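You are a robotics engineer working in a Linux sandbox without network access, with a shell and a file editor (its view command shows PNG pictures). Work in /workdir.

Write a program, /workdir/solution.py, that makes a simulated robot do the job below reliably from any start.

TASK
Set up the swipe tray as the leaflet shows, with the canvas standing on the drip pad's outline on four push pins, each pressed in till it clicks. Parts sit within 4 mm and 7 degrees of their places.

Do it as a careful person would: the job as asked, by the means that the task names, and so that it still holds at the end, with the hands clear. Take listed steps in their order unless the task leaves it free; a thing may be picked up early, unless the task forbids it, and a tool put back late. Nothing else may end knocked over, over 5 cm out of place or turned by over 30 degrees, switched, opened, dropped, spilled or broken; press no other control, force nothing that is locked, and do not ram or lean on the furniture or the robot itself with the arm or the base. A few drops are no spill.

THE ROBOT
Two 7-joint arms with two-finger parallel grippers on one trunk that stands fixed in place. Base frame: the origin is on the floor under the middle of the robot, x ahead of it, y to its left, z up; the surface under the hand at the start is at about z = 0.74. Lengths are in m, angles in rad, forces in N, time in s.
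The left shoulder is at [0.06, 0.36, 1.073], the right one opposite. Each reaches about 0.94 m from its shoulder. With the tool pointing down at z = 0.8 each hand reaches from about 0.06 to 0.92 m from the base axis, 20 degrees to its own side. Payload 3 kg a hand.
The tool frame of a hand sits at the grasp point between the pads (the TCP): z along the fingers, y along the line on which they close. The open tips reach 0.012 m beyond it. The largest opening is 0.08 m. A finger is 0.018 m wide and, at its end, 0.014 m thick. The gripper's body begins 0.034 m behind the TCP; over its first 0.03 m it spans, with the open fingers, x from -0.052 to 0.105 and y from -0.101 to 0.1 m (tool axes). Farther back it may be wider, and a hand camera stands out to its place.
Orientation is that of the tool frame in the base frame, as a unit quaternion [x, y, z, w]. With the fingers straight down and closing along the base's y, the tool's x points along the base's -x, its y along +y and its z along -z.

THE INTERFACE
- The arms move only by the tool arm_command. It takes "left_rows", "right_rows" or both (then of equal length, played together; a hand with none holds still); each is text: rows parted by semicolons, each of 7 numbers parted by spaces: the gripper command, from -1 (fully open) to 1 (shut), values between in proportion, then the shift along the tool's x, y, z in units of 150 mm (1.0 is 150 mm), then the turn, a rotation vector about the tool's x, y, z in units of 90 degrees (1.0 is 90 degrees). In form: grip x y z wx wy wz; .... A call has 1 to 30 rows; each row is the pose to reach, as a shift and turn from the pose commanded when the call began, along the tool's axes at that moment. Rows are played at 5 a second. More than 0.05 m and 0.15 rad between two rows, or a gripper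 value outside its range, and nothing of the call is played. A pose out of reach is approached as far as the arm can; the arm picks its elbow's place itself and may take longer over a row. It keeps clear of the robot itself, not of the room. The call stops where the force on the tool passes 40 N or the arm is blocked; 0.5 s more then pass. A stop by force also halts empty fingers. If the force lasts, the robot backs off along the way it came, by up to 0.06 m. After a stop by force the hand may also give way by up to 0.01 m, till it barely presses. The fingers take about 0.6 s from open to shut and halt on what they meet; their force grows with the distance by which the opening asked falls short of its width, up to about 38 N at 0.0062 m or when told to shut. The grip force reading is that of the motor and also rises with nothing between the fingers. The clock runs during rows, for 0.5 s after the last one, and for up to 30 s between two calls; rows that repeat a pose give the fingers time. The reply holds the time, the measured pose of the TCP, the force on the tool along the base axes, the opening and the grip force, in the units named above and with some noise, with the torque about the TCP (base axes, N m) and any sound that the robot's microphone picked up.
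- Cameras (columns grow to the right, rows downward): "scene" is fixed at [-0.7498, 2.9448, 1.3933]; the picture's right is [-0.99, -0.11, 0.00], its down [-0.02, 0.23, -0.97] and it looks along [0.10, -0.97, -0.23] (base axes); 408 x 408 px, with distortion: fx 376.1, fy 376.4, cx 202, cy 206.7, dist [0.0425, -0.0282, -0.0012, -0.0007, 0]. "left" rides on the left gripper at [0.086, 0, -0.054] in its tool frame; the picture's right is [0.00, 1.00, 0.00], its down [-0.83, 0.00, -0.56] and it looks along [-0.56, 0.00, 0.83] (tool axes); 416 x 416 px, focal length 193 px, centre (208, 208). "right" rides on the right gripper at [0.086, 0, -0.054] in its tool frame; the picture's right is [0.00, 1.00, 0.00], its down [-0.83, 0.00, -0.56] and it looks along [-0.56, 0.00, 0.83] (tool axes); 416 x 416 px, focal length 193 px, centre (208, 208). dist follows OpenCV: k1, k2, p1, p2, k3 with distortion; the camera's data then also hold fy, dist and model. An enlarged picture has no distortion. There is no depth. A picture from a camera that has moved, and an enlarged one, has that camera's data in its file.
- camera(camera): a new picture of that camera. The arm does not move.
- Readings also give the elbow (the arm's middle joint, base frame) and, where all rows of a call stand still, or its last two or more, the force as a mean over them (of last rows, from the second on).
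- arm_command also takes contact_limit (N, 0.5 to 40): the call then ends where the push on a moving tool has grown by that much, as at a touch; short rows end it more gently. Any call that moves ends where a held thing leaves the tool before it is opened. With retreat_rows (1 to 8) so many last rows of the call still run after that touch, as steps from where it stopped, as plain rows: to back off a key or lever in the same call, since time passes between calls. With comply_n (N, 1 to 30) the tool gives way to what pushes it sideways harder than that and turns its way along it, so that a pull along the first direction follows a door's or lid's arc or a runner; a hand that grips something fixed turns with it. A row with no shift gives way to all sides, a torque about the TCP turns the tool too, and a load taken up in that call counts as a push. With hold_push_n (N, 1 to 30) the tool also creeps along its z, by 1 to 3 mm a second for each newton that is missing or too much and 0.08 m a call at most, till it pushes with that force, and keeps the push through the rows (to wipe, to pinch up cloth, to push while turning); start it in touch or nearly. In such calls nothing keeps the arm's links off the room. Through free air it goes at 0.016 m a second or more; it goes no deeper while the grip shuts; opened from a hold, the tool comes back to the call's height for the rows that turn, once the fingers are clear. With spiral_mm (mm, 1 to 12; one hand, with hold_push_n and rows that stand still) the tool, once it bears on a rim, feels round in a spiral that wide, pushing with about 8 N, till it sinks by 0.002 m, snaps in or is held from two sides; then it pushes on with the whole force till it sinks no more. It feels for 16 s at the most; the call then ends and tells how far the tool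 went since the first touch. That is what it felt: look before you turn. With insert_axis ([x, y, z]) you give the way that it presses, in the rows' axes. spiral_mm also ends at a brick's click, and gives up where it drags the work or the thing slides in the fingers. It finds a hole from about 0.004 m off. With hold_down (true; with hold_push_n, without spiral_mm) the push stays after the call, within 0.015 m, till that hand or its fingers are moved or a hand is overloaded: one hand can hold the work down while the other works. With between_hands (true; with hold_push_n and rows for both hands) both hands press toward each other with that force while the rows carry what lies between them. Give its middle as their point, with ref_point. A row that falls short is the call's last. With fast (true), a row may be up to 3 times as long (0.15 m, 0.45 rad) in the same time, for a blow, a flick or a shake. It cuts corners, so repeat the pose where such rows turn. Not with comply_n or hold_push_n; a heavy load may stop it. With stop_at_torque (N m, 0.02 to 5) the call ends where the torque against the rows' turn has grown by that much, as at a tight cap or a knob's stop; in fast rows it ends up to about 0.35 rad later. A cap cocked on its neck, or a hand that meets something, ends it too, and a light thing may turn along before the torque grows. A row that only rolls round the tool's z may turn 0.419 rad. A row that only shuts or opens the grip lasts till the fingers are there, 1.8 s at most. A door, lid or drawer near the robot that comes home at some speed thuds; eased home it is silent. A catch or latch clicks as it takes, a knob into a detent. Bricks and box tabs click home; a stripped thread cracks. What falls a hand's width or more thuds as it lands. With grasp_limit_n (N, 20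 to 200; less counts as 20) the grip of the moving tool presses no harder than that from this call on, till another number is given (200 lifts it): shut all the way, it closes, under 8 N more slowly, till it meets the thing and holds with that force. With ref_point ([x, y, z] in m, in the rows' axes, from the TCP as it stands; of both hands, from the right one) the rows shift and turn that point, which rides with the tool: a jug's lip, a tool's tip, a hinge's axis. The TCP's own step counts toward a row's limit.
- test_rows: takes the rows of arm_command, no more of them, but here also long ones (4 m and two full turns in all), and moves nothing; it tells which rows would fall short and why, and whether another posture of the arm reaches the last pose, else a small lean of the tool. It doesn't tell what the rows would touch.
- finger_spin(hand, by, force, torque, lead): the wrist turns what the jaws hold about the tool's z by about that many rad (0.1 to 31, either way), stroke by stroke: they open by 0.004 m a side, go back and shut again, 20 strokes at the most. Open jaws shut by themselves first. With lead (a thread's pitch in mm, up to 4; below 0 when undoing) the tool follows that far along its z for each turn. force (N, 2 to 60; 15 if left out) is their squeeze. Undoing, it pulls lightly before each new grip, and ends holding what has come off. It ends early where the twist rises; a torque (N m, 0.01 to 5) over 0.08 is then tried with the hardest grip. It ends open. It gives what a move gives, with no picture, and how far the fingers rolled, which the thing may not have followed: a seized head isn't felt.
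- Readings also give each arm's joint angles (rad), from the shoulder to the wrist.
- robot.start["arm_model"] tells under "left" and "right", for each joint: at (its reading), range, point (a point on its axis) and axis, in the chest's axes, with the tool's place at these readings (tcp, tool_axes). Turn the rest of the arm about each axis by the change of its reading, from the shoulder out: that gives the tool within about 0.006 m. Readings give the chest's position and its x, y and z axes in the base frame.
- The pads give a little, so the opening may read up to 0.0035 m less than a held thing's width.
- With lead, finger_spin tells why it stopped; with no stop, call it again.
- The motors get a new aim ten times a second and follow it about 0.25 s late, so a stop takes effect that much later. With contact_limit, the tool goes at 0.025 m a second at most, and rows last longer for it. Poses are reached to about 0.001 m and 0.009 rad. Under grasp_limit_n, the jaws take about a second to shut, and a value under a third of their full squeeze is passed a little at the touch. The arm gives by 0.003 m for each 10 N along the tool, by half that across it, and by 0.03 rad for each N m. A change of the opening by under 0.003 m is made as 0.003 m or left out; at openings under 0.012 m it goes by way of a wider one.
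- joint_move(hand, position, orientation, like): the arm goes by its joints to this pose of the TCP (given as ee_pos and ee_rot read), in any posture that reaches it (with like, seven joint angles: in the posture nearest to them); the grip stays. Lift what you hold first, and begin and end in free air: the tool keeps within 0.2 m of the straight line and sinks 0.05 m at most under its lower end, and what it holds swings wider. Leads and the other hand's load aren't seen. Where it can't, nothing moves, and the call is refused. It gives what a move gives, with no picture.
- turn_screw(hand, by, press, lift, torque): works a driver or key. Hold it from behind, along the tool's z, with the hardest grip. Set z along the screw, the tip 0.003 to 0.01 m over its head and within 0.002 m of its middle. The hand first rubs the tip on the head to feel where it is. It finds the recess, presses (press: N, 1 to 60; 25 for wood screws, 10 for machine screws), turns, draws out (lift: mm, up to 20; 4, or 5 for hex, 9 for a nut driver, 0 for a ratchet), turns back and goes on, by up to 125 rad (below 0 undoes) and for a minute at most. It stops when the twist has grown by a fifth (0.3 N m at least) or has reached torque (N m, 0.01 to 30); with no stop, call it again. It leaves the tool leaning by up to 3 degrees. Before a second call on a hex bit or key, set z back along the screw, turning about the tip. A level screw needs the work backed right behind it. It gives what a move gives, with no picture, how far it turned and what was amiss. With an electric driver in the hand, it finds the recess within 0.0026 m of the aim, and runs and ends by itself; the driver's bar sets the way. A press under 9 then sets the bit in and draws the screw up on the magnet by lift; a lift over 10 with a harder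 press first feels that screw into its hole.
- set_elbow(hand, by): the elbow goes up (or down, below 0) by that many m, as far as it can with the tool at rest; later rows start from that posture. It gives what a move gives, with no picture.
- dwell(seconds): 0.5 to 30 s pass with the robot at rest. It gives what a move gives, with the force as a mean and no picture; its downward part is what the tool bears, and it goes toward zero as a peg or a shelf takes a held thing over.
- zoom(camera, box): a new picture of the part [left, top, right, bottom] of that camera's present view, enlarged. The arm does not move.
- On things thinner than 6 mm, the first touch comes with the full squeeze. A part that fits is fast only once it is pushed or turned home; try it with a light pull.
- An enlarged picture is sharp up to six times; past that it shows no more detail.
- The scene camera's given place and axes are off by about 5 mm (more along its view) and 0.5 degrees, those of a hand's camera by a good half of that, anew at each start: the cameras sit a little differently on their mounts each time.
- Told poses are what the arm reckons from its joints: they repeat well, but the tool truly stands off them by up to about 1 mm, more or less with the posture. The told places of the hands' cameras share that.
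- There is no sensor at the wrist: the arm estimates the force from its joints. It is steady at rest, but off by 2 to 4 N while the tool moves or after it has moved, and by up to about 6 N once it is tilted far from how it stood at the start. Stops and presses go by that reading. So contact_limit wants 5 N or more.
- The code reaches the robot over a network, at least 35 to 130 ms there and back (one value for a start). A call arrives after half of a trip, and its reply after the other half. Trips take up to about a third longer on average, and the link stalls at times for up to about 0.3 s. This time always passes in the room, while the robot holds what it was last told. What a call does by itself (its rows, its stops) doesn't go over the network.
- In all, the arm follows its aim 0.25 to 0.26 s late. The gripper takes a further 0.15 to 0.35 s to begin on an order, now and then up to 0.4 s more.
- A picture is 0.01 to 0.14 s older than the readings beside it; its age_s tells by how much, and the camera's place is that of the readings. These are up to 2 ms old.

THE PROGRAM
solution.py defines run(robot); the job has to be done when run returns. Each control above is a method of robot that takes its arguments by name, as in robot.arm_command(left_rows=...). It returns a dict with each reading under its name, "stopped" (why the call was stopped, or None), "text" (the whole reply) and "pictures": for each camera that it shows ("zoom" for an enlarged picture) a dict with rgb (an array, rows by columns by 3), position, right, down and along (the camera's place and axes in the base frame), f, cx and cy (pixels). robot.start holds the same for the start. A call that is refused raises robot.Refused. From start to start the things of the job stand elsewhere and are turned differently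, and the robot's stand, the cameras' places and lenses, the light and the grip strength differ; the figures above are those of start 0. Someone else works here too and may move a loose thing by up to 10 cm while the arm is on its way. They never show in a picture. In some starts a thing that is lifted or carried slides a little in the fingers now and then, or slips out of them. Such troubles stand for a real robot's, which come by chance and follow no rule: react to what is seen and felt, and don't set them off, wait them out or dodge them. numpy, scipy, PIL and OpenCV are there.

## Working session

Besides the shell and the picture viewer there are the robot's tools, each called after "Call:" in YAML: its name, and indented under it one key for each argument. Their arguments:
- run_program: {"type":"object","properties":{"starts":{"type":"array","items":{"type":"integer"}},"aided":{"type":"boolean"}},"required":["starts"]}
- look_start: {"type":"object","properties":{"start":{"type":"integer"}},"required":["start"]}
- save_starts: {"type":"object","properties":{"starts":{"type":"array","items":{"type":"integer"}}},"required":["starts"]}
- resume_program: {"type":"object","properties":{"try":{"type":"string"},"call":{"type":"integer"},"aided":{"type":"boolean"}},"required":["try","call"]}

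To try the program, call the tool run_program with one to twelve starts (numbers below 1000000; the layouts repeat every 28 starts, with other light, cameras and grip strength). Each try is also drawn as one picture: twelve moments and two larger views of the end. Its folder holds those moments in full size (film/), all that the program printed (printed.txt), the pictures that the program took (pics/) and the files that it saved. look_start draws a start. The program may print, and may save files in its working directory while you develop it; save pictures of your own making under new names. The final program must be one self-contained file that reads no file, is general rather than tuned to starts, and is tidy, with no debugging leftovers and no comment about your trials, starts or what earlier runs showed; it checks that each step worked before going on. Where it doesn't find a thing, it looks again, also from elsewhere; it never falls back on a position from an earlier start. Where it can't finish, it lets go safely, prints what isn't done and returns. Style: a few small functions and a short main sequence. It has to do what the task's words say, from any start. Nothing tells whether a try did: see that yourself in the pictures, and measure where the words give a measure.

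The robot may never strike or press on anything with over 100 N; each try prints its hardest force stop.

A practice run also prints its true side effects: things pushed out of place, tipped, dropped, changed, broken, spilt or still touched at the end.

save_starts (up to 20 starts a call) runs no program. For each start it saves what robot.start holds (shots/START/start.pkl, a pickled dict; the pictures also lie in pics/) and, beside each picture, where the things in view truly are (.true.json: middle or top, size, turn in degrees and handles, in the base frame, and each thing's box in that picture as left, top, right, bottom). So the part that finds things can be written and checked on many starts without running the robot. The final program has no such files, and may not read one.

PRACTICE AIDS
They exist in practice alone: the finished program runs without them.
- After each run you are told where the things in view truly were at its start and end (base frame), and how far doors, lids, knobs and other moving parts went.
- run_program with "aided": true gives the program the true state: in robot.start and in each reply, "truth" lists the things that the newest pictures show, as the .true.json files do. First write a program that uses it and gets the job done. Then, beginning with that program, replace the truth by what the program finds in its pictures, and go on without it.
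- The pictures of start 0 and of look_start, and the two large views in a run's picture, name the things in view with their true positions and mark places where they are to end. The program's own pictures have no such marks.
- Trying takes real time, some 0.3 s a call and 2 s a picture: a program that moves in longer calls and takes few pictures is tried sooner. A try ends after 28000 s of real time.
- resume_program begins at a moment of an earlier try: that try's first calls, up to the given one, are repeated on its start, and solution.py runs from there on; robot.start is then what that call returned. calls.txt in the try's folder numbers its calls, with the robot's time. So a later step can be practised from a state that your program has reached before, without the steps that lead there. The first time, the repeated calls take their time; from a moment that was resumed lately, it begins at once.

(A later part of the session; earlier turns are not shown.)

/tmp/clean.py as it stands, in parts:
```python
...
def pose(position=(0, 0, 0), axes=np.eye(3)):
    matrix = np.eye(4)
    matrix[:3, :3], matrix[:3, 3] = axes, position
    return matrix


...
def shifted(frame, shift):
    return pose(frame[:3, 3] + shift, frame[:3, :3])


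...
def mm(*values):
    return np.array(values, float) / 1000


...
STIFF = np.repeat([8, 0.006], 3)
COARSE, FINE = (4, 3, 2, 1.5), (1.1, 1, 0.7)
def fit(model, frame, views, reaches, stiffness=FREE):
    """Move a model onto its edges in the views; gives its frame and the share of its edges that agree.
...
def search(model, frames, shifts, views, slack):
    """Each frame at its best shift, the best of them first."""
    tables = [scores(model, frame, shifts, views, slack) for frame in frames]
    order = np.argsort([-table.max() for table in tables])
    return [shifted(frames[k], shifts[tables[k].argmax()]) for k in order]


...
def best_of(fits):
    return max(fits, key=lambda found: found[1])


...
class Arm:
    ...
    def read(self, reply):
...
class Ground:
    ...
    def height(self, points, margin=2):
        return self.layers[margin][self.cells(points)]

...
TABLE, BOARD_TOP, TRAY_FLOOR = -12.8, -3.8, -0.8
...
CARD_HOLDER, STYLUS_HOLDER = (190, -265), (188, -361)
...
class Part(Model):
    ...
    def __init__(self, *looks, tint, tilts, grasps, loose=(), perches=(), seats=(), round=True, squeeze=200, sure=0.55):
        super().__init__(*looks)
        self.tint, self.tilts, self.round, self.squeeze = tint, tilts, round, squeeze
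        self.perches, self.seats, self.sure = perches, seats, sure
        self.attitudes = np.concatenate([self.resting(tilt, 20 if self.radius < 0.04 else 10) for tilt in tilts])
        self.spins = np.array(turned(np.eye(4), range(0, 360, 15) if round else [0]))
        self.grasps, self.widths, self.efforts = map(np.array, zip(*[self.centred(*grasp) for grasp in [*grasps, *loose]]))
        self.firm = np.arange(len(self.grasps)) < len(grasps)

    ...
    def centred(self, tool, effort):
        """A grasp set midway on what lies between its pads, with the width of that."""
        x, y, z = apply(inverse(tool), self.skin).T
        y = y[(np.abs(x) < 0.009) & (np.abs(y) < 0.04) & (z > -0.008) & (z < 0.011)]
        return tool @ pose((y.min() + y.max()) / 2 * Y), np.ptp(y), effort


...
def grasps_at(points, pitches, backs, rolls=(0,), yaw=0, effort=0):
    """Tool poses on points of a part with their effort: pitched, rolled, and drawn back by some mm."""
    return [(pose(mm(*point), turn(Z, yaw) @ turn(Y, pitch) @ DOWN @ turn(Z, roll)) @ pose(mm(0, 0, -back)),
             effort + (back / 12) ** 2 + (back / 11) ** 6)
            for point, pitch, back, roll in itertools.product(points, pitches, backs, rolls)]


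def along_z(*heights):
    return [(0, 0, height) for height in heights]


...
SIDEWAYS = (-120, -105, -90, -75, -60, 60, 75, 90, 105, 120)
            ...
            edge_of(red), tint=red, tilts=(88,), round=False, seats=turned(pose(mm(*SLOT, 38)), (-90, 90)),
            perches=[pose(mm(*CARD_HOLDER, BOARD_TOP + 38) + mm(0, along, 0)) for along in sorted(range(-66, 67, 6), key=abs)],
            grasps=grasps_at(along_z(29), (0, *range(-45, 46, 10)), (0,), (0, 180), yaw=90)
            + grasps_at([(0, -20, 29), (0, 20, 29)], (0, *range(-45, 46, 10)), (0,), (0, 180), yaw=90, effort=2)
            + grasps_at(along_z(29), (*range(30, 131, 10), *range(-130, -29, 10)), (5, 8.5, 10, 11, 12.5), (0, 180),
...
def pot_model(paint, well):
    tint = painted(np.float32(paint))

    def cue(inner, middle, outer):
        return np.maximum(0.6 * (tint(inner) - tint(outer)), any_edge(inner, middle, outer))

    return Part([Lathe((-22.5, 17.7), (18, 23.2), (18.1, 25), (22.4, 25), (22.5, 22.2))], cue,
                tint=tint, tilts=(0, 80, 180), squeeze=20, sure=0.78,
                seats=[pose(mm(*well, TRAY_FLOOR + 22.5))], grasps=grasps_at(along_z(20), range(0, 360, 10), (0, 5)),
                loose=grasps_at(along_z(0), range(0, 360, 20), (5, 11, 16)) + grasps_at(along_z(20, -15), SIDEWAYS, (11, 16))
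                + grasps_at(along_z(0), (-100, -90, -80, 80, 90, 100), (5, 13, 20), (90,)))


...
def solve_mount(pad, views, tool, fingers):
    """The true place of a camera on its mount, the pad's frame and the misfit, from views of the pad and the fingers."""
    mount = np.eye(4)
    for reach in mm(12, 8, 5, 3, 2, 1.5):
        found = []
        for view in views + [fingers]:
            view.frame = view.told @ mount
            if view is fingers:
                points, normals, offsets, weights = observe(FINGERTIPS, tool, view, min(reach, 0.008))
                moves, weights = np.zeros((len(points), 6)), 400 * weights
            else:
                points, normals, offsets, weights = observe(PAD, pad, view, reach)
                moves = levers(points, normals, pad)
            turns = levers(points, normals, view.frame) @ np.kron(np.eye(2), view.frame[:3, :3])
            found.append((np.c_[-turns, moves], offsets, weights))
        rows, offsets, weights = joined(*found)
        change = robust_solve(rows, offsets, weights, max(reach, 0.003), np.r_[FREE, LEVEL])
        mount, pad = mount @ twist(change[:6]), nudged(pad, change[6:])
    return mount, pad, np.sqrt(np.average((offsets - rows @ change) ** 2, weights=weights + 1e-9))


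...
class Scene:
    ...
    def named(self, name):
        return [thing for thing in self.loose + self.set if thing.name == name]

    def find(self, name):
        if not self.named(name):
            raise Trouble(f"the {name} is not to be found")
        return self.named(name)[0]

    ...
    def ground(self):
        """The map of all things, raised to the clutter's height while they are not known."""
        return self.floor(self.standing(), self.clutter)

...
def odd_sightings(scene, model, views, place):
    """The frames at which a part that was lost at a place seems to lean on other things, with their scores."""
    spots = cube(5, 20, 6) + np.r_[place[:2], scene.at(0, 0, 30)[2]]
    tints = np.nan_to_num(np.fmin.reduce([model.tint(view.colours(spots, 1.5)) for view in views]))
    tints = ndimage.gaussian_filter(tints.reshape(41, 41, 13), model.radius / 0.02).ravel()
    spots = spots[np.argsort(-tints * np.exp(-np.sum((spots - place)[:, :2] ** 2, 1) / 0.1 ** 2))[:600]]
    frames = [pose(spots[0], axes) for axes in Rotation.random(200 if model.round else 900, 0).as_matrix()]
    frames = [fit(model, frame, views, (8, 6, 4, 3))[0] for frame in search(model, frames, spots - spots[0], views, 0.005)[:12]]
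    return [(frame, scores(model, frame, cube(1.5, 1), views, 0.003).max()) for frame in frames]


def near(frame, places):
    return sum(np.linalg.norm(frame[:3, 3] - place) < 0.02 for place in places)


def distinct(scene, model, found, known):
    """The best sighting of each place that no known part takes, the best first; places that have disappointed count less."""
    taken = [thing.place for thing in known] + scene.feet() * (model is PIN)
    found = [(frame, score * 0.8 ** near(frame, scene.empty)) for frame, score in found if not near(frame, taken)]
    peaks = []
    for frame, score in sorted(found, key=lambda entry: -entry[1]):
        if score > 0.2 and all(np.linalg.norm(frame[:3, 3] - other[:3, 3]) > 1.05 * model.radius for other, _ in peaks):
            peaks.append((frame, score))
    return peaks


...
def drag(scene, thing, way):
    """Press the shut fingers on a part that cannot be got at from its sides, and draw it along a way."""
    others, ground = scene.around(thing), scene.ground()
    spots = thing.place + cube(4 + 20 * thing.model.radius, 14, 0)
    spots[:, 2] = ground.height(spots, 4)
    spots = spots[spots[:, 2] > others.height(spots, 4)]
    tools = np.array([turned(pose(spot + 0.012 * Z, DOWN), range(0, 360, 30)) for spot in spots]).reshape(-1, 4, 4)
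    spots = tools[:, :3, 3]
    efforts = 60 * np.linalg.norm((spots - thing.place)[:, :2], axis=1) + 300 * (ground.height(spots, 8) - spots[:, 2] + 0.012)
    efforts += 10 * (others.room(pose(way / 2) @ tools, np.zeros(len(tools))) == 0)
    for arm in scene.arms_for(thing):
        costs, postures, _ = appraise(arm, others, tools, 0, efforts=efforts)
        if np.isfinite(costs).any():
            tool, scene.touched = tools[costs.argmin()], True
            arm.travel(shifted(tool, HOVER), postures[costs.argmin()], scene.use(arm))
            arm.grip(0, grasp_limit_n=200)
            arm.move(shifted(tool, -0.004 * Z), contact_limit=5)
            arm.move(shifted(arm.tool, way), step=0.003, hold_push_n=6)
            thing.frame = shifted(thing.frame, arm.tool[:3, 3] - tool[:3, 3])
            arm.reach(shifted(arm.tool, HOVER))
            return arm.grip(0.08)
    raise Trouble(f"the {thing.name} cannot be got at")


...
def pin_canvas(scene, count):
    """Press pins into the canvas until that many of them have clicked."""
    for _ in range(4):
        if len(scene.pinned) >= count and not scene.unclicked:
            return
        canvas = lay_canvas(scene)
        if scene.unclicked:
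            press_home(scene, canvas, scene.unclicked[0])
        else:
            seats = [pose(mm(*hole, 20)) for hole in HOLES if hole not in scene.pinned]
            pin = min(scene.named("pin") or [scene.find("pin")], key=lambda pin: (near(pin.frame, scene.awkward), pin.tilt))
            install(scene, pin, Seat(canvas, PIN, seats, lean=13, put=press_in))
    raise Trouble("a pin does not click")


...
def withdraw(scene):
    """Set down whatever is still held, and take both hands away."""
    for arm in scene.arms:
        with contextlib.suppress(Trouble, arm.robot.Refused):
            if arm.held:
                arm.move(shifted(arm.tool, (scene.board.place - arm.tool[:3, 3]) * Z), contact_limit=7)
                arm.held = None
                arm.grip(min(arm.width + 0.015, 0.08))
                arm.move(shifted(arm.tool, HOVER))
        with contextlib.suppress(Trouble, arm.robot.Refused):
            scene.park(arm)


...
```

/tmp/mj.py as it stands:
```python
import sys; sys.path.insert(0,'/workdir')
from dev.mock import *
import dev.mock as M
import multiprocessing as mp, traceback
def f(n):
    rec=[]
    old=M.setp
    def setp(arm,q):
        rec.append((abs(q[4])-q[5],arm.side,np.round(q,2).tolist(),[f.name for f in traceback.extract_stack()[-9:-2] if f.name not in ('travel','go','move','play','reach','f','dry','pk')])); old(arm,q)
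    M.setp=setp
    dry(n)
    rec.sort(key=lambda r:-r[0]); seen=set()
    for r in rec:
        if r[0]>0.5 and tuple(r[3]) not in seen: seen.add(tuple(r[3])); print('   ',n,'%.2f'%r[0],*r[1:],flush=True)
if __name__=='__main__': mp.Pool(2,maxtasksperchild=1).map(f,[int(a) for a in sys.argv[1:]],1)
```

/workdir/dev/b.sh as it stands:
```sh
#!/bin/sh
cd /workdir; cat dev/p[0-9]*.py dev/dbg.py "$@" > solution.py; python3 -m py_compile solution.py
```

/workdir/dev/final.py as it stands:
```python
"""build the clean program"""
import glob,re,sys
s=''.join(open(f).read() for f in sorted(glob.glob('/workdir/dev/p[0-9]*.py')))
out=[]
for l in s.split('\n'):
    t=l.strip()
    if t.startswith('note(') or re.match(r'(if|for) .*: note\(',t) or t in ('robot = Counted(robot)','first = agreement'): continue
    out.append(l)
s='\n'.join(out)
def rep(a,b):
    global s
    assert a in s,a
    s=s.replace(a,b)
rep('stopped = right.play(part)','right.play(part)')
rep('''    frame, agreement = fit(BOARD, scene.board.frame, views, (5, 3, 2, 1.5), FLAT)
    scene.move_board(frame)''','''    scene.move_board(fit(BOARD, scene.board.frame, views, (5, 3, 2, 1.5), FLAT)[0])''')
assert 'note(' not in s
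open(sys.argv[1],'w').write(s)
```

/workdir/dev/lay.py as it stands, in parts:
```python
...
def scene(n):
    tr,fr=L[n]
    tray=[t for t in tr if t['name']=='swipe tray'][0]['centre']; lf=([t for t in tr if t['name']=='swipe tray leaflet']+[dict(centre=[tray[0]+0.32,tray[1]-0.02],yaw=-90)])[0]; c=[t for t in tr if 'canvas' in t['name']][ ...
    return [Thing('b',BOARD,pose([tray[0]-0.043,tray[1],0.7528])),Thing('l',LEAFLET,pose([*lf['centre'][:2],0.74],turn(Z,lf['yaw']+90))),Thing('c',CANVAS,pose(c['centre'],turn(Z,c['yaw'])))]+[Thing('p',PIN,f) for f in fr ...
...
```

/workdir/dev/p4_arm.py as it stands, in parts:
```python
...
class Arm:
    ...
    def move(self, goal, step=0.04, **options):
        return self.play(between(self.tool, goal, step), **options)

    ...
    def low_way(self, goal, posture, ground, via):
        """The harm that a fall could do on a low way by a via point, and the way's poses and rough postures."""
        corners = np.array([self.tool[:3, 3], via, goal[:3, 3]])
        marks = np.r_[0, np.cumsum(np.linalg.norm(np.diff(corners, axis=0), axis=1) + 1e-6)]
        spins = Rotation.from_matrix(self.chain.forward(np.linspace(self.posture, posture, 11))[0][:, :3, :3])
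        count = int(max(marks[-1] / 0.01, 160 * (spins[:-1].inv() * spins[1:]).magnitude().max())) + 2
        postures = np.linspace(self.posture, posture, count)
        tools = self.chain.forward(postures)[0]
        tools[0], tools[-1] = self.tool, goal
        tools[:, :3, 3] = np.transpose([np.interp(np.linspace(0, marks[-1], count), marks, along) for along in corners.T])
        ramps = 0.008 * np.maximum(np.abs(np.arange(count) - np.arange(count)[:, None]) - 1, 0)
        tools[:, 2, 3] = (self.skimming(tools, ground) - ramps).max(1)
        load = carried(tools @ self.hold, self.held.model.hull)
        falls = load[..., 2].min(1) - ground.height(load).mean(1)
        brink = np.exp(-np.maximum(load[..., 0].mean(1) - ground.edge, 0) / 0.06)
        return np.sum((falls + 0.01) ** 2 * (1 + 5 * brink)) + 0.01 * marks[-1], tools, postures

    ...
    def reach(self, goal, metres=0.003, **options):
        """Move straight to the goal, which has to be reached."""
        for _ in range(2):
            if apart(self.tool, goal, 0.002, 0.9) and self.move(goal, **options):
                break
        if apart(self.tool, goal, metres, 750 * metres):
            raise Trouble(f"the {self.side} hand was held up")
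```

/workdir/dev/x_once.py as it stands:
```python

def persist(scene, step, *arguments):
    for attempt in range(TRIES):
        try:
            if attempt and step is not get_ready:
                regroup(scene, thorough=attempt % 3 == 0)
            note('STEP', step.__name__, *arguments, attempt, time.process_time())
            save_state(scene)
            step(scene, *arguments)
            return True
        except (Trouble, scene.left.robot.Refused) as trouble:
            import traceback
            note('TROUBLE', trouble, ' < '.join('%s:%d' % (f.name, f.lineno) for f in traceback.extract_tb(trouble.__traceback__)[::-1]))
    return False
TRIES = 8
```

```bash
cd /workdir; python3 - <<'E'
from dev.ed import *
rep('p8_steps.py',"""                arm.move(shifted(arm.tool, (scene.board.place - arm.tool[:3, 3]) * Z), contact_limit=7)
""","""                arm.reach(shifted(arm.tool, (scene.board.place - arm.tool[:3, 3]) * Z), metres=0.13, contact_limit=7)
""")
rep('p8_steps.py',"""            pin = min(scene.named("pin") or [scene.find("pin")], key=lambda pin: (near(pin.frame, scene.awkward), pin.tilt))
""","""            pins = scene.named("pin") or [scene.find("pin")]
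            pin = min(pins, key=lambda pin: (near(pin.frame, scene.awkward), pin.tilt))
""")
rep('p7_handle.py',"""    efforts = 60 * np.linalg.norm((spots - thing.place)[:, :2], axis=1) + 300 * (ground.height(spots, 8) - spots[:, 2] + 0.012)
""","""    efforts = 60 * np.linalg.norm((spots - thing.place)[:, :2], axis=1)
    efforts += 300 * (ground.height(spots, 8) - spots[:, 2] + 0.012)
""")
rep('p6_scene.py','''"""The best sighting of each place that no known part takes, the best first; places that have disappointed count less."""''','''"""The best sighting of each place that no known part takes, best first; places found empty count less."""''')
rep('p6_scene.py',"""    frames = [fit(model, frame, views, (8, 6, 4, 3))[0] for frame in search(model, frames, spots - spots[0], views, 0.005)[:12]]
""","""    frames = search(model, frames, spots - spots[0], views, 0.005)[:12]
    frames = [fit(model, frame, views, (8, 6, 4, 3))[0] for frame in frames]
""")
rep('p5_things.py','''"""The true place of a camera on its mount, the pad's frame and the misfit, from views of the pad and the fingers."""''','''"""A camera's true place on its mount, the pad's frame and the misfit, from views of the pad and the fingers."""''')
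rep('p5_things.py',"""                loose=grasps_at(along_z(0), range(0, 360, 20), (5, 11, 16)) + grasps_at(along_z(20, -15), SIDEWAYS, (11, 16))
""","""                loose=grasps_at(along_z(0), range(0, 360, 20), (5, 11, 16))
                + grasps_at(along_z(20, -15), SIDEWAYS, (11, 16))
""")
rep('p5_things.py',"""            perches=[pose(mm(*CARD_HOLDER, BOARD_TOP + 38) + mm(0, along, 0)) for along in sorted(range(-66, 67, 6), key=abs)],
""","""            perches=[pose(mm(*CARD_HOLDER, BOARD_TOP + 38) + mm(0, along, 0))
                     for along in sorted(range(-66, 67, 6), key=abs)],
""")
rep('p5_things.py',"""        self.grasps, self.widths, self.efforts = map(np.array, zip(*[self.centred(*grasp) for grasp in [*grasps, *loose]]))
""","""        holds = [self.centred(*grasp) for grasp in [*grasps, *loose]]
        self.grasps, self.widths, self.efforts = map(np.array, zip(*holds))
""")
rep('p4_arm.py',"""        tools[:, :3, 3] = np.transpose([np.interp(np.linspace(0, marks[-1], count), marks, along) for along in corners.T])
""","""        halts = np.linspace(0, marks[-1], count)
        tools[:, :3, 3] = np.transpose([np.interp(halts, marks, along) for along in corners.T])
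""")
E
python3 dev/final.py /tmp/clean.py; awk 'length>120 {print FNR": "$0}' /tmp/clean.py; cat dev/p2_shapes.py dev/p3_sight.py
```

```text
506:     return best_of([fit(model, frame, views, COARSE[2:] + FINE, STIFF), fit(model, frame, views, COARSE + FINE, STIFF / 8)])
525:     """The best fit from these frames and shifts, and its agreement. The first frame and level shifts get their chance."""


# ---------------------------------------------------------------- shapes (given in mm)

class Block:
    """A box, by its extent along x, y and z."""

    def __init__(self, *spans):
        self.low, self.high = mm(*spans).T

    def holds(self, points):
        return np.all((points > self.low) & (points < self.high), -1)

    def surface(self, step):
        sides = [spaced(low, high, step) for low, high in zip(self.low, self.high)]
        return np.concatenate([grid(*sides[:k], sides[k][[0, -1]], *sides[k + 1:]) for k in range(3)])

    def curves(self, eye):
        ends = list(zip(self.low, self.high))
        lines = [grid(*ends[:k], spaced(*ends[k], 0.004)[1:-1], *ends[k + 1:]) for k in range(3)]
        return np.concatenate(lines), np.repeat(np.eye(3), [len(line) for line in lines], 0)


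class Ridge(Block):
    """A box that narrows along x to a ridge at x = 0."""

    def surface(self, step):
        points = super().surface(step)
        points[:, 0] *= 1 - points[:, 2] / self.high[2]
        return points


class Rounded(Block):
    """A box swollen by a radius, which rounds its edges."""

    def __init__(self, *spans, radius):
        super().__init__(*spans)
        self.radius = radius / 1000

    def holds(self, points, slack=0):
        return np.linalg.norm(points - np.clip(points, self.low, self.high), axis=-1) < self.radius - slack

    def surface(self, step):
        points = super().surface(step)
        return points + self.radius * unit((points >= self.high) * 1.0 - (points <= self.low))

    def curves(self, eye):
        points, tangents = super().curves(eye)
        out = self.radius * unit(np.cross(tangents, points - eye))
        points, tangents = joined((points + out, tangents), (points - out, tangents))
        outside = ~self.holds(points, 1e-6)
        return points[outside], tangents[outside]


class Lathe:
    """A solid of revolution about z, by heights and radii."""

    def __init__(self, *profile, at=(0, 0)):
        self.heights, self.radii = mm(*profile).T
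        self.at = mm(*at, 0)

    def holds(self, points):
        points = points - self.at
        return np.hypot(points[..., 0], points[..., 1]) < np.interp(points[..., 2], self.heights, self.radii, -1, -1)

    def surface(self, step):
        corners = np.c_[np.r_[0, self.radii, 0], np.r_[self.heights[0], self.heights, self.heights[-1]]]
        profile = np.concatenate([a + np.outer(spaced(0, 1, step / (np.linalg.norm(b - a) + 1e-9)), b - a)
                                  for a, b in zip(corners, corners[1:])])
        return self.at + np.concatenate([ring(r, h, int(6.3 * r / step) + 3)[0] for r, h in profile])

    def curves(self, eye):
        """The rims, and the lines along which the flanks turn away from the eye."""
        eye = eye - self.at
        found = [ring(r, h, int(2600 * r)) for r, h in zip(self.radii, self.heights)]
        for h, rise, r, flare in zip(self.heights, np.diff(self.heights), self.radii, np.diff(self.radii)):
            cosine = (r + flare / rise * (eye[2] - h)) / np.hypot(eye[0], eye[1])
            parts = spaced(0, 1, 0.002 / np.hypot(rise, flare))[1:-1, None]
            for sign in (-1, 1) if abs(cosine) < 1 else ():
                bearing = np.arctan2(eye[1], eye[0]) + sign * np.arccos(cosine)
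                out = np.array([np.cos(bearing), np.sin(bearing), 0])
                line = flare * out + rise * Z
                found.append((r * out + h * Z + parts * line, unit(line) + 0 * parts))
        points, tangents = map(np.concatenate, zip(*found))
        return points + self.at, tangents


def ring(radius, height, count, at=(0, 0)):
    """Points on a level circle with their tangents, clockwise from above."""
    bearing = np.linspace(0, 2 * np.pi, count, endpoint=False)
    out = np.c_[np.cos(bearing), np.sin(bearing), 0 * bearing]
    return radius * out + [*at, height], np.cross(out, Z)


def polyline(corners, step=0.008):
    """Points along a line through the corners, with their tangents."""
    sides = [(a + np.outer(spaced(0, 1, step / np.linalg.norm(b - a))[1:-1], b - a), unit(b - a))
             for a, b in zip(corners, corners[1:])]
    return np.concatenate([p for p, _ in sides]), np.concatenate([t + 0 * p for p, t in sides])


def polygon(corners, step):
    return polyline([*corners, corners[0]], step)


def rectangle(xs, ys, height, step=0.008):
    return polygon(mm(*[(xs[i], ys[j], height) for i, j in ((0, 0), (0, 1), (1, 1), (1, 0))]), step)


def joined(*curves):
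    return tuple(map(np.concatenate, zip(*curves)))


def skin_of(solids, step):
    return np.concatenate([solid.surface(step) for solid in solids])


def hand_blocks(opening):
    """The gripper in its tool frame: the fingers first, then the body with its cameras."""
    fingers = []
    for inner, outer, wide, zs in ((0, 15, 9, (-8, 11.3)), (5, 21, 10, (-17, -8)), (10, 26.5, 11, (-37, -17))):
        inner, outer = inner + 500 * opening + 0.01, outer + 500 * opening
        fingers += [Block((-wide, wide), ys, zs) for ys in ((inner, outer), (-outer, -inner))]
    body = [Block((-21, 21), (-104, 104), (-115, -36)), Block((-52, -28), (-17, 17), (-86, -48)),
            Block((20, 80), (-6, 6), (-102, -70)), Block((76, 99), (-14, 14), (-86, -52)),
            Block((99, 111), (-14, 14), (-82, -63)), Lathe((-265, 50), (-110, 46))]
    return fingers, body


# ---------------------------------------------------------------- pictures

class View:
    """A picture with its camera, and a mask of what the hand leaves free."""

    def __init__(self, picture, mount, balance=1):
        self.rgb = np.asarray(picture["rgb"] * balance, np.float32)
        axes = np.column_stack([picture[name] for name in ("right", "down", "along")])
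        self.told = pose(picture["position"], Rotation.from_matrix(axes).as_matrix())
        self.frame = self.told @ mount
        self.focal = picture["f"]
        self.centre = np.array([picture["cx"], picture["cy"]]) - 0.5
        self.free = np.ones(self.rgb.shape[:2], np.uint8)
        self.blurred, self.trust, self.screen = {}, 10, None

    @property
    def eye(self):
        return self.frame[:3, 3]

    def pixels(self, points):
        local = (np.asarray(points) - self.eye) @ self.frame[:3, :3]
        return self.centre + self.focal * local[..., :2] / np.maximum(local[..., 2:], 0.002)

    def screened(self, points):
        """Which points lie behind the things on the view's map, if it has one."""
        if not self.screen:
            return np.zeros(len(points), bool)
        rays = points[:, None] + mm(*range(0, 60, 3))[:, None] * unit(self.eye - points)[:, None]
        return np.any(self.screen.height(rays) > np.maximum(rays[..., 2], self.screen.table + 0.014) + 0.002, 1)

    def hide(self, points):
        """Mask the convex outline of these points."""
        cv2.fillConvexPoly(self.free, cv2.convexHull(np.round(self.pixels(points)).astype(np.int32)), 0)
        self.blurred = {}

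    def hide_hand(self, tool, opening):
        fingers, body = hand_blocks(opening)
        for block in fingers + body[:1]:
            self.hide(apply(tool, block.surface(1)))

    def colours(self, points, blur=0):
        """The colours seen at points in the room; NaN where they are hidden or outside."""
        blur = round(2 * blur) / 2
        if blur not in self.blurred:
            image = cv2.GaussianBlur(self.rgb, (0, 0), blur) if blur else self.rgb
            self.blurred[blur] = np.where(self.free[..., None], image, np.float32(np.nan))
        flat = self.pixels(points).reshape(-1, 2).astype(np.float32)
        padded = np.resize(flat, (len(flat) // 2048 + 1, 2048, 2))
        found = cv2.remap(self.blurred[blur], padded, None, cv2.INTER_LINEAR, borderValue=(np.nan,) * 4)
        return found.reshape(-1, 3)[:len(flat)].reshape(np.shape(points))


def share(first, second, floor=25):
    return (first - second) / (first + second + floor)


def green(rgb):
    r, g, b = np.moveaxis(rgb, -1, 0)
    return np.clip(5 * np.minimum(share(g, r) - 0.03, 1.5 * share(g, b)), 0, 1)


def red(rgb):
    r, g, b = np.moveaxis(rgb, -1, 0)
    return np.clip(6 * (share(r, g) - 0.2), 0, 1) * np.clip(3 - 8 * share(g, b), 0, 1)


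def purple(rgb):
    r, g, b = np.moveaxis(rgb, -1, 0)
    return np.clip(10 * np.minimum(share(b, g), 2 * share(r, g)), 0, 1)


def painted(paint):
    """A feature: how much a colour is like this glossy paint, in light or in shade, or under some glare."""
    def likeness(rgb, colour):
        shade = np.clip(rgb @ colour / (colour @ colour), 0.65, 1.35)[..., None] * colour
        spread = 0.03 + np.std(colour) / np.mean(colour) / 3
        return np.exp(-np.sum((rgb - shade) ** 2, -1) / np.sum(shade ** 2, -1) / spread ** 2)

    glaring = np.hypot(paint, 45)
    return lambda rgb: np.maximum(likeness(rgb, paint), 0.8 * likeness(rgb, glaring))


def wooden(rgb):
    return 6 * share(rgb[..., 0], rgb[..., 2])


def bluish(rgb):
    return -wooden(rgb)


def bright(rgb):
    return np.log(rgb.mean(-1) + 10)


def dark(rgb):
    return -bright(rgb)


def edge_of(feature):
    """A cue: the feature is stronger inside an edge than outside."""
    return lambda inner, middle, outer: feature(inner) - feature(outer)


def line_of(feature):
    """A cue: the feature is stronger on a line than on both its sides."""
    return lambda inner, middle, outer: feature(middle) - np.maximum(feature(inner), feature(outer))


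def any_edge(inner, middle, outer):
    return 4 * np.linalg.norm(share(inner, outer), axis=-1)


class Model:
    """What a thing looks like: solids whose outline shows by a cue, and marks that show by their own.

    A hollow thing gives the solids that it truly consists of as its walls."""

    def __init__(self, solids, cue=None, marks=(), walls=None):
        self.solids, self.cue, self.marks = solids, cue, marks
        self.skin, self.shell = skin_of(walls or solids, 0.002), skin_of(solids, 0.005)
        self.hull = self.shell[spatial.ConvexHull(self.shell).vertices]
        self.radius = np.linalg.norm(self.hull, axis=1).max()

    def outline(self, eye):
        """The points of the silhouette with their outward normals, and those of the creases within it."""
        points, tangents = joined(*[solid.curves(eye) for solid in self.solids])
        rays = unit(points - eye)
        normals = unit(np.cross(tangents, rays))
        depths = 2 * self.radius * np.linspace(-1, 1, 41) ** 3
        along = points[:, None] + depths[:, None] * rays[:, None]
        outer, inner = (np.any([solid.holds(along + side * normals[:, None]) for solid in self.solids], 0)
                        for side in (0.0003, -0.0003))
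        border = outer.any(1) != inner.any(1)
        crease = ~border & ~(outer & inner)[:, depths < -0.0005].any(1)
        normals = np.where(inner.any(1)[:, None], normals, -normals)
        return (points[border], normals[border]), (points[crease], normals[crease])

    def edges(self, frame, view, fine=False):
        """For each cue the points to look at, their normals across the line of sight, and its width."""
        eye = apply(inverse(frame), view.eye)
        found = []
        if self.cue:
            border, creases = self.outline(eye)
            found = [(*joined(border, creases), any_edge, 0) if fine else (*border, self.cue, 0)]
        for (points, tangents), cue, width in self.marks if eye[2] > 0 or not self.cue else ():
            found.append((points, unit(np.cross(tangents, points - eye)), cue, width))
        return [(apply(frame, points), normals @ frame[:3, :3].T, cue, width)
                for points, normals, cue, width in found if len(points)]


def trace(view, points, normals, cue, width, reach):
    """How far along each normal the cue is strongest, and how strong it is there (NaN where hidden)."""
    pixel = np.linalg.norm(points.mean(0) - view.eye) / view.focal
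    step = max(reach / 16, pixel / 4)
    gap = int(np.ceil(max(width, 1.3 * pixel, reach / 8) / step))
    count = max(int(reach / step), 3)
    offsets = step * np.arange(-count - gap, count + gap + 1)
    colours = view.colours(points[:, None] + offsets[:, None] * normals[:, None])
    colours = ndimage.convolve1d(colours, np.ones(gap | 1) / (gap | 1), axis=1, mode="nearest")
    response = cue(colours[:, :-2 * gap], colours[:, gap:-gap], colours[:, 2 * gap:])
    hidden = np.isnan(response[:, count - 1:count + 2]).any(1)
    response, offsets = np.nan_to_num(response), offsets[gap:-gap]
    best = (response / (response.max(1, keepdims=True) + 0.3) * (1 - 0.4 * (offsets / reach) ** 2)).argmax(1)
    strength = response[np.arange(len(best)), best]
    near = np.abs(np.arange(len(offsets)) - best[:, None]) <= gap
    weights = near * np.maximum(response - 0.6 * strength[:, None], 0) + 1e-9
    return weights @ offsets / weights.sum(1), np.where(hidden, np.nan, strength)


def observe(model, frame, view, reach):
    """The model's edges in a view: points, normals, how far off they show and how clearly.

    Every fourth point behind a known thing stays in as unseen, or a model would gain by hiding."""
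    found = []
    for points, normals, cue, width in model.edges(frame, view, fine=reach < 0.0012):
        offsets, strength = trace(view, points, normals, cue, width, reach)
        screened = view.screened(points)
        seen = ~np.isnan(strength) & (~screened | (np.arange(len(points)) % 4 == 0))
        weights = np.clip(5 * strength - 0.25, 0, 1) * ~screened
        found.append((points[seen], normals[seen], offsets[seen], weights[seen]))
    return joined(*found)


def levers(points, normals, frame):
    """How far points move along their normals for a small shift and turn of a frame that carries them."""
    return np.c_[normals, np.cross(points - frame[:3, 3], normals)]


def nudged(frame, change):
    return pose(frame[:3, 3] + change[:3], twist(change)[:3, :3] @ frame[:3, :3])


def robust_solve(rows, offsets, weights, scale, stiffness):
    change = np.zeros(rows.shape[1])
    for spread in scale * np.array([2, 1, 0.7, 0.5, 0.4]):
        trust = weights / (1 + ((offsets - rows @ change) / spread) ** 2) ** 2
        change = np.linalg.solve(rows.T @ (rows * trust[:, None]) + np.diag(stiffness), rows.T @ (trust * offsets))
    return change


FREE = np.array([1, 1, 1, 1e-4, 1e-4, 1e-4]) * 0.02
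LEVEL = FREE + [0, 0, 0, 1e6, 1e6, 0]
FLAT = LEVEL + [0, 0, 1e6, 0, 0, 0]
STIFF = np.repeat([8, 0.006], 3)
COARSE, FINE = (4, 3, 2, 1.5), (1.1, 1, 0.7)


def fit(model, frame, views, reaches, stiffness=FREE):
    """Move a model onto its edges in the views; gives its frame and the share of its edges that agree.

    Each view may slip a little against the others, as the arm's told poses do."""
    slips, trusts = np.zeros((len(views), 3)), np.repeat([view.trust for view in views], 3)
    for reach in mm(*reaches):
        found = []
        for own, slip, view in zip(np.eye(len(views)), slips, views):
            points, normals, offsets, weights = observe(model, shifted(frame, slip), view, reach)
            found.append((np.c_[levers(points, normals, frame), np.kron(own, normals)], offsets, weights))
        rows, offsets, weights = joined(*found)
        change = robust_solve(rows, offsets, weights, reach / 2, np.r_[stiffness, trusts])
        frame, slips = nudged(frame, change), slips + change[6:].reshape(-1, 3)
    agree = weights * np.exp(-((offsets - rows @ change) / (0.4 * reach)) ** 2)
    return frame, agree.sum() / max(len(agree), 30)


def slide(model, frame, view, reaches):
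    """A flat fit in one far view, rated by a free one, which allows for the camera's own error."""
    frame = fit(model, frame, [view], reaches, FLAT)[0]
    return frame, fit(model, frame, [view], (reaches[-1], 0.85 * reaches[-1]))[1]


def refit(model, frame, view, reaches):
    """A flat fit in one view, with the agreement in the direction where the edges agree least."""
    frame, agreement = fit(model, frame, [view], reaches, FLAT + STIFF / 4)
    _, normals, offsets, weights = observe(model, frame, view, 0.002)
    facing = (normals @ ring(1, 0, 24)[0].T) ** 2
    return frame, min(agreement, *((weights * (np.abs(offsets) < 0.001)) @ facing + 4) / (facing.sum(0) + 4))


def scores(model, frame, shifts, views, slack):
    """How well the model's edges show within slack of their places, for each shift of its frame."""
    total, count = 0, 1e-9
    for view in views:
        pixel = np.linalg.norm(frame[:3, 3] - view.eye) / view.focal
        for points, normals, cue, width in model.edges(frame, view, fine=slack < 0.0012):
            pick = slice(None, None, int(len(points) * slack / 0.12) + 1)
            spots, across = points[pick] + shifts[:, None], max(width, slack, pixel) * normals[pick]
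            response = cue(*view.colours(np.array([spots - across, spots, spots + across]), 0.4 * slack / pixel))
            total = total + np.nansum(np.sqrt(np.clip(response, 0, 1)), 1)
            count = count + np.sum(np.where(np.isnan(response), 0.3, 1), 1)
    return total / count + np.zeros(len(shifts))


def search(model, frames, shifts, views, slack):
    """Each frame at its best shift, the best of them first."""
    tables = [scores(model, frame, shifts, views, slack) for frame in frames]
    order = np.argsort([-table.max() for table in tables])
    return [shifted(frames[k], shifts[tables[k].argmax()]) for k in order]


def cube(step, count, depth=None):
    """Shifts on a lattice of step mm, count steps to each side."""
    depth = count if depth is None else depth
    return grid(*[np.arange(-n, n + 1) * step / 1000 for n in (count, count, depth)])


def turned(frame, yaws):
    return [pose(frame[:3, 3], turn(Z, yaw) @ frame[:3, :3]) for yaw in yaws]


def best_of(fits):
    return max(fits, key=lambda found: found[1])


def settle(model, frame, views):
    """A fit close to a frame: a stiff one, or one that leaves room to lean."""
    return best_of([fit(model, frame, views, COARSE[2:] + FINE, STIFF), fit(model, frame, views, COARSE + FINE, STIFF / 8)])


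def polish(model, frame, views, stiffness=FREE):
    """A fine fit that also tries the near neighbours of a frame, since edges that lie close are easily mistaken."""
    best = fit(model, frame, views, FINE, stiffness)
    loose = np.diag(stiffness < 1)[3:][stiffness[3:] < 1] * 0.002 / model.radius
    shifts = cube(1.2, 3, 3 * (stiffness[2] < 1))
    for _ in range(3):
        frames = [nudged(best[0], change) for change in (np.zeros(6), *loose, *-loose)]
        starts = search(model, frames, shifts, views, 0.001)[:3]
        rival = best_of(fit(model, start, views, FINE, stiffness) for start in starts)
        if rival[1] < best[1] + 0.01:
            break
        best = rival
    return best


def locate(model, frames, shifts, views, stiffness=FREE):
    """The best fit from these frames and shifts, and its agreement. The first frame and level shifts get their chance."""
    starts = [frames[0], *search(model, frames, shifts[shifts[:, 2] == 0], views, 0.003)[:4],
              *search(model, frames, shifts, views, 0.003)[:5]]
    fits = sorted((fit(model, start, views, COARSE + FINE, stiffness) for start in starts), key=lambda found: -found[1])
    return best_of(polish(model, frame, views, stiffness) for frame, _ in fits[:2])
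```

```bash
cd /workdir; python3 /tmp/mj.py 14 9 1 23 | grep -v '^\[' | cut -c1-220 | awk '!/^ / || $2>1.5'
```

```text
9 ok 319 79s canl8 pinl2 pinl2 pinl4 pinl2 pinl2 pinl2 pinl2 pinl2 canl8 whir4 copr4 tear4 navr2 umbr2 yelr4 carr8 styr2
14 ok 349 101s canl8 pinl2 pinl4 pinl2 pinl2 pinl2 pinl4 pinl4 pinl4 pinl4 pinl2 pinl2 canl4 whir4 copr4 tear2 navr4 yelr4 carr4 styr2
    14 1.97 left [-0.55, 0.19, 0.36, 2.6, -2.28, 0.31, -0.6] ['install', 'advance', 'pick']
    14 1.97 left [-0.59, 0.29, 0.4, 2.58, -2.35, 0.38, -0.55] ['pin_canvas', 'install', 'advance', 'pick']
    14 1.93 left [-0.68, 0.36, 0.48, 2.57, -2.38, 0.44, -0.55] ['install', 'advance', 'lay_off', 'deliver', 'carry']
    14 1.73 left [-0.62, 0.35, 0.47, 2.58, -2.17, 0.44, -0.74] ['pin_canvas', 'install', 'advance', 'lay_off', 'deliver', 'carry']
1 ok 327 97s canl8 pinl4 pinl4 pinl2 pinl4 pinl4 pinl2 pinl4 pinl2 pinl2 canl8 whir4 copr4 tear4 umbr4 yelr2 yelr8 carr8 styr2
    1 1.55 left [0.19, 0.37, 0.04, 2.51, -2.0, 0.44, -0.46] ['pin_canvas', 'install', 'advance', 'pick']
    1 1.53 left [0.19, 0.34, 0.04, 2.53, -1.96, 0.43, -0.49] ['install', 'advance', 'lay_off', 'deliver', 'carry']
23 ok 307 78s canl8 pinl2 pinl2 pinl4 pinl2 pinl4 pinl2 pinl2 pinr4 canl4 whir4 copr4 tear4 navr4 umbr2 carr8 styr2
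```

```bash
cd /workdir; python3 - <<'E'
from dev.ed import *
rep('p3_sight.py',"""    return best_of([fit(model, frame, views, COARSE[2:] + FINE, STIFF), fit(model, frame, views, COARSE + FINE, STIFF / 8)])
""","""    return best_of([fit(model, frame, views, COARSE[2:] + FINE, STIFF),
                    fit(model, frame, views, COARSE + FINE, STIFF / 8)])
""")
rep('p3_sight.py','''"""The best fit from these frames and shifts, and its agreement. The first frame and level shifts get their chance."""''','''"""The best fit and its agreement, from the first frame and from the best of the level and of all shifts."""''')
E
python3 dev/final.py /tmp/clean.py; awk 'length>120 {print FNR": "$0}' /tmp/clean.py; dev/b.sh dev/x_once.py; python3 -c "import ast;ast.parse(open('/workdir/solution.py').read())"; tail -20 solution.py | head -5
```

```text
    for d in state['arms']:
        a = Arm.__new__(Arm); a.shunned = []; vars(a).update(d); a.robot = robot; a.chain = Chain.__new__(Chain); vars(a.chain).update(d['chain'])
        a.held = None if d['held'] is None else (scene.loose + scene.set)[d['held']]; arms.append(a)
    scene.arms = scene.left, scene.right = arms
    return scene
```

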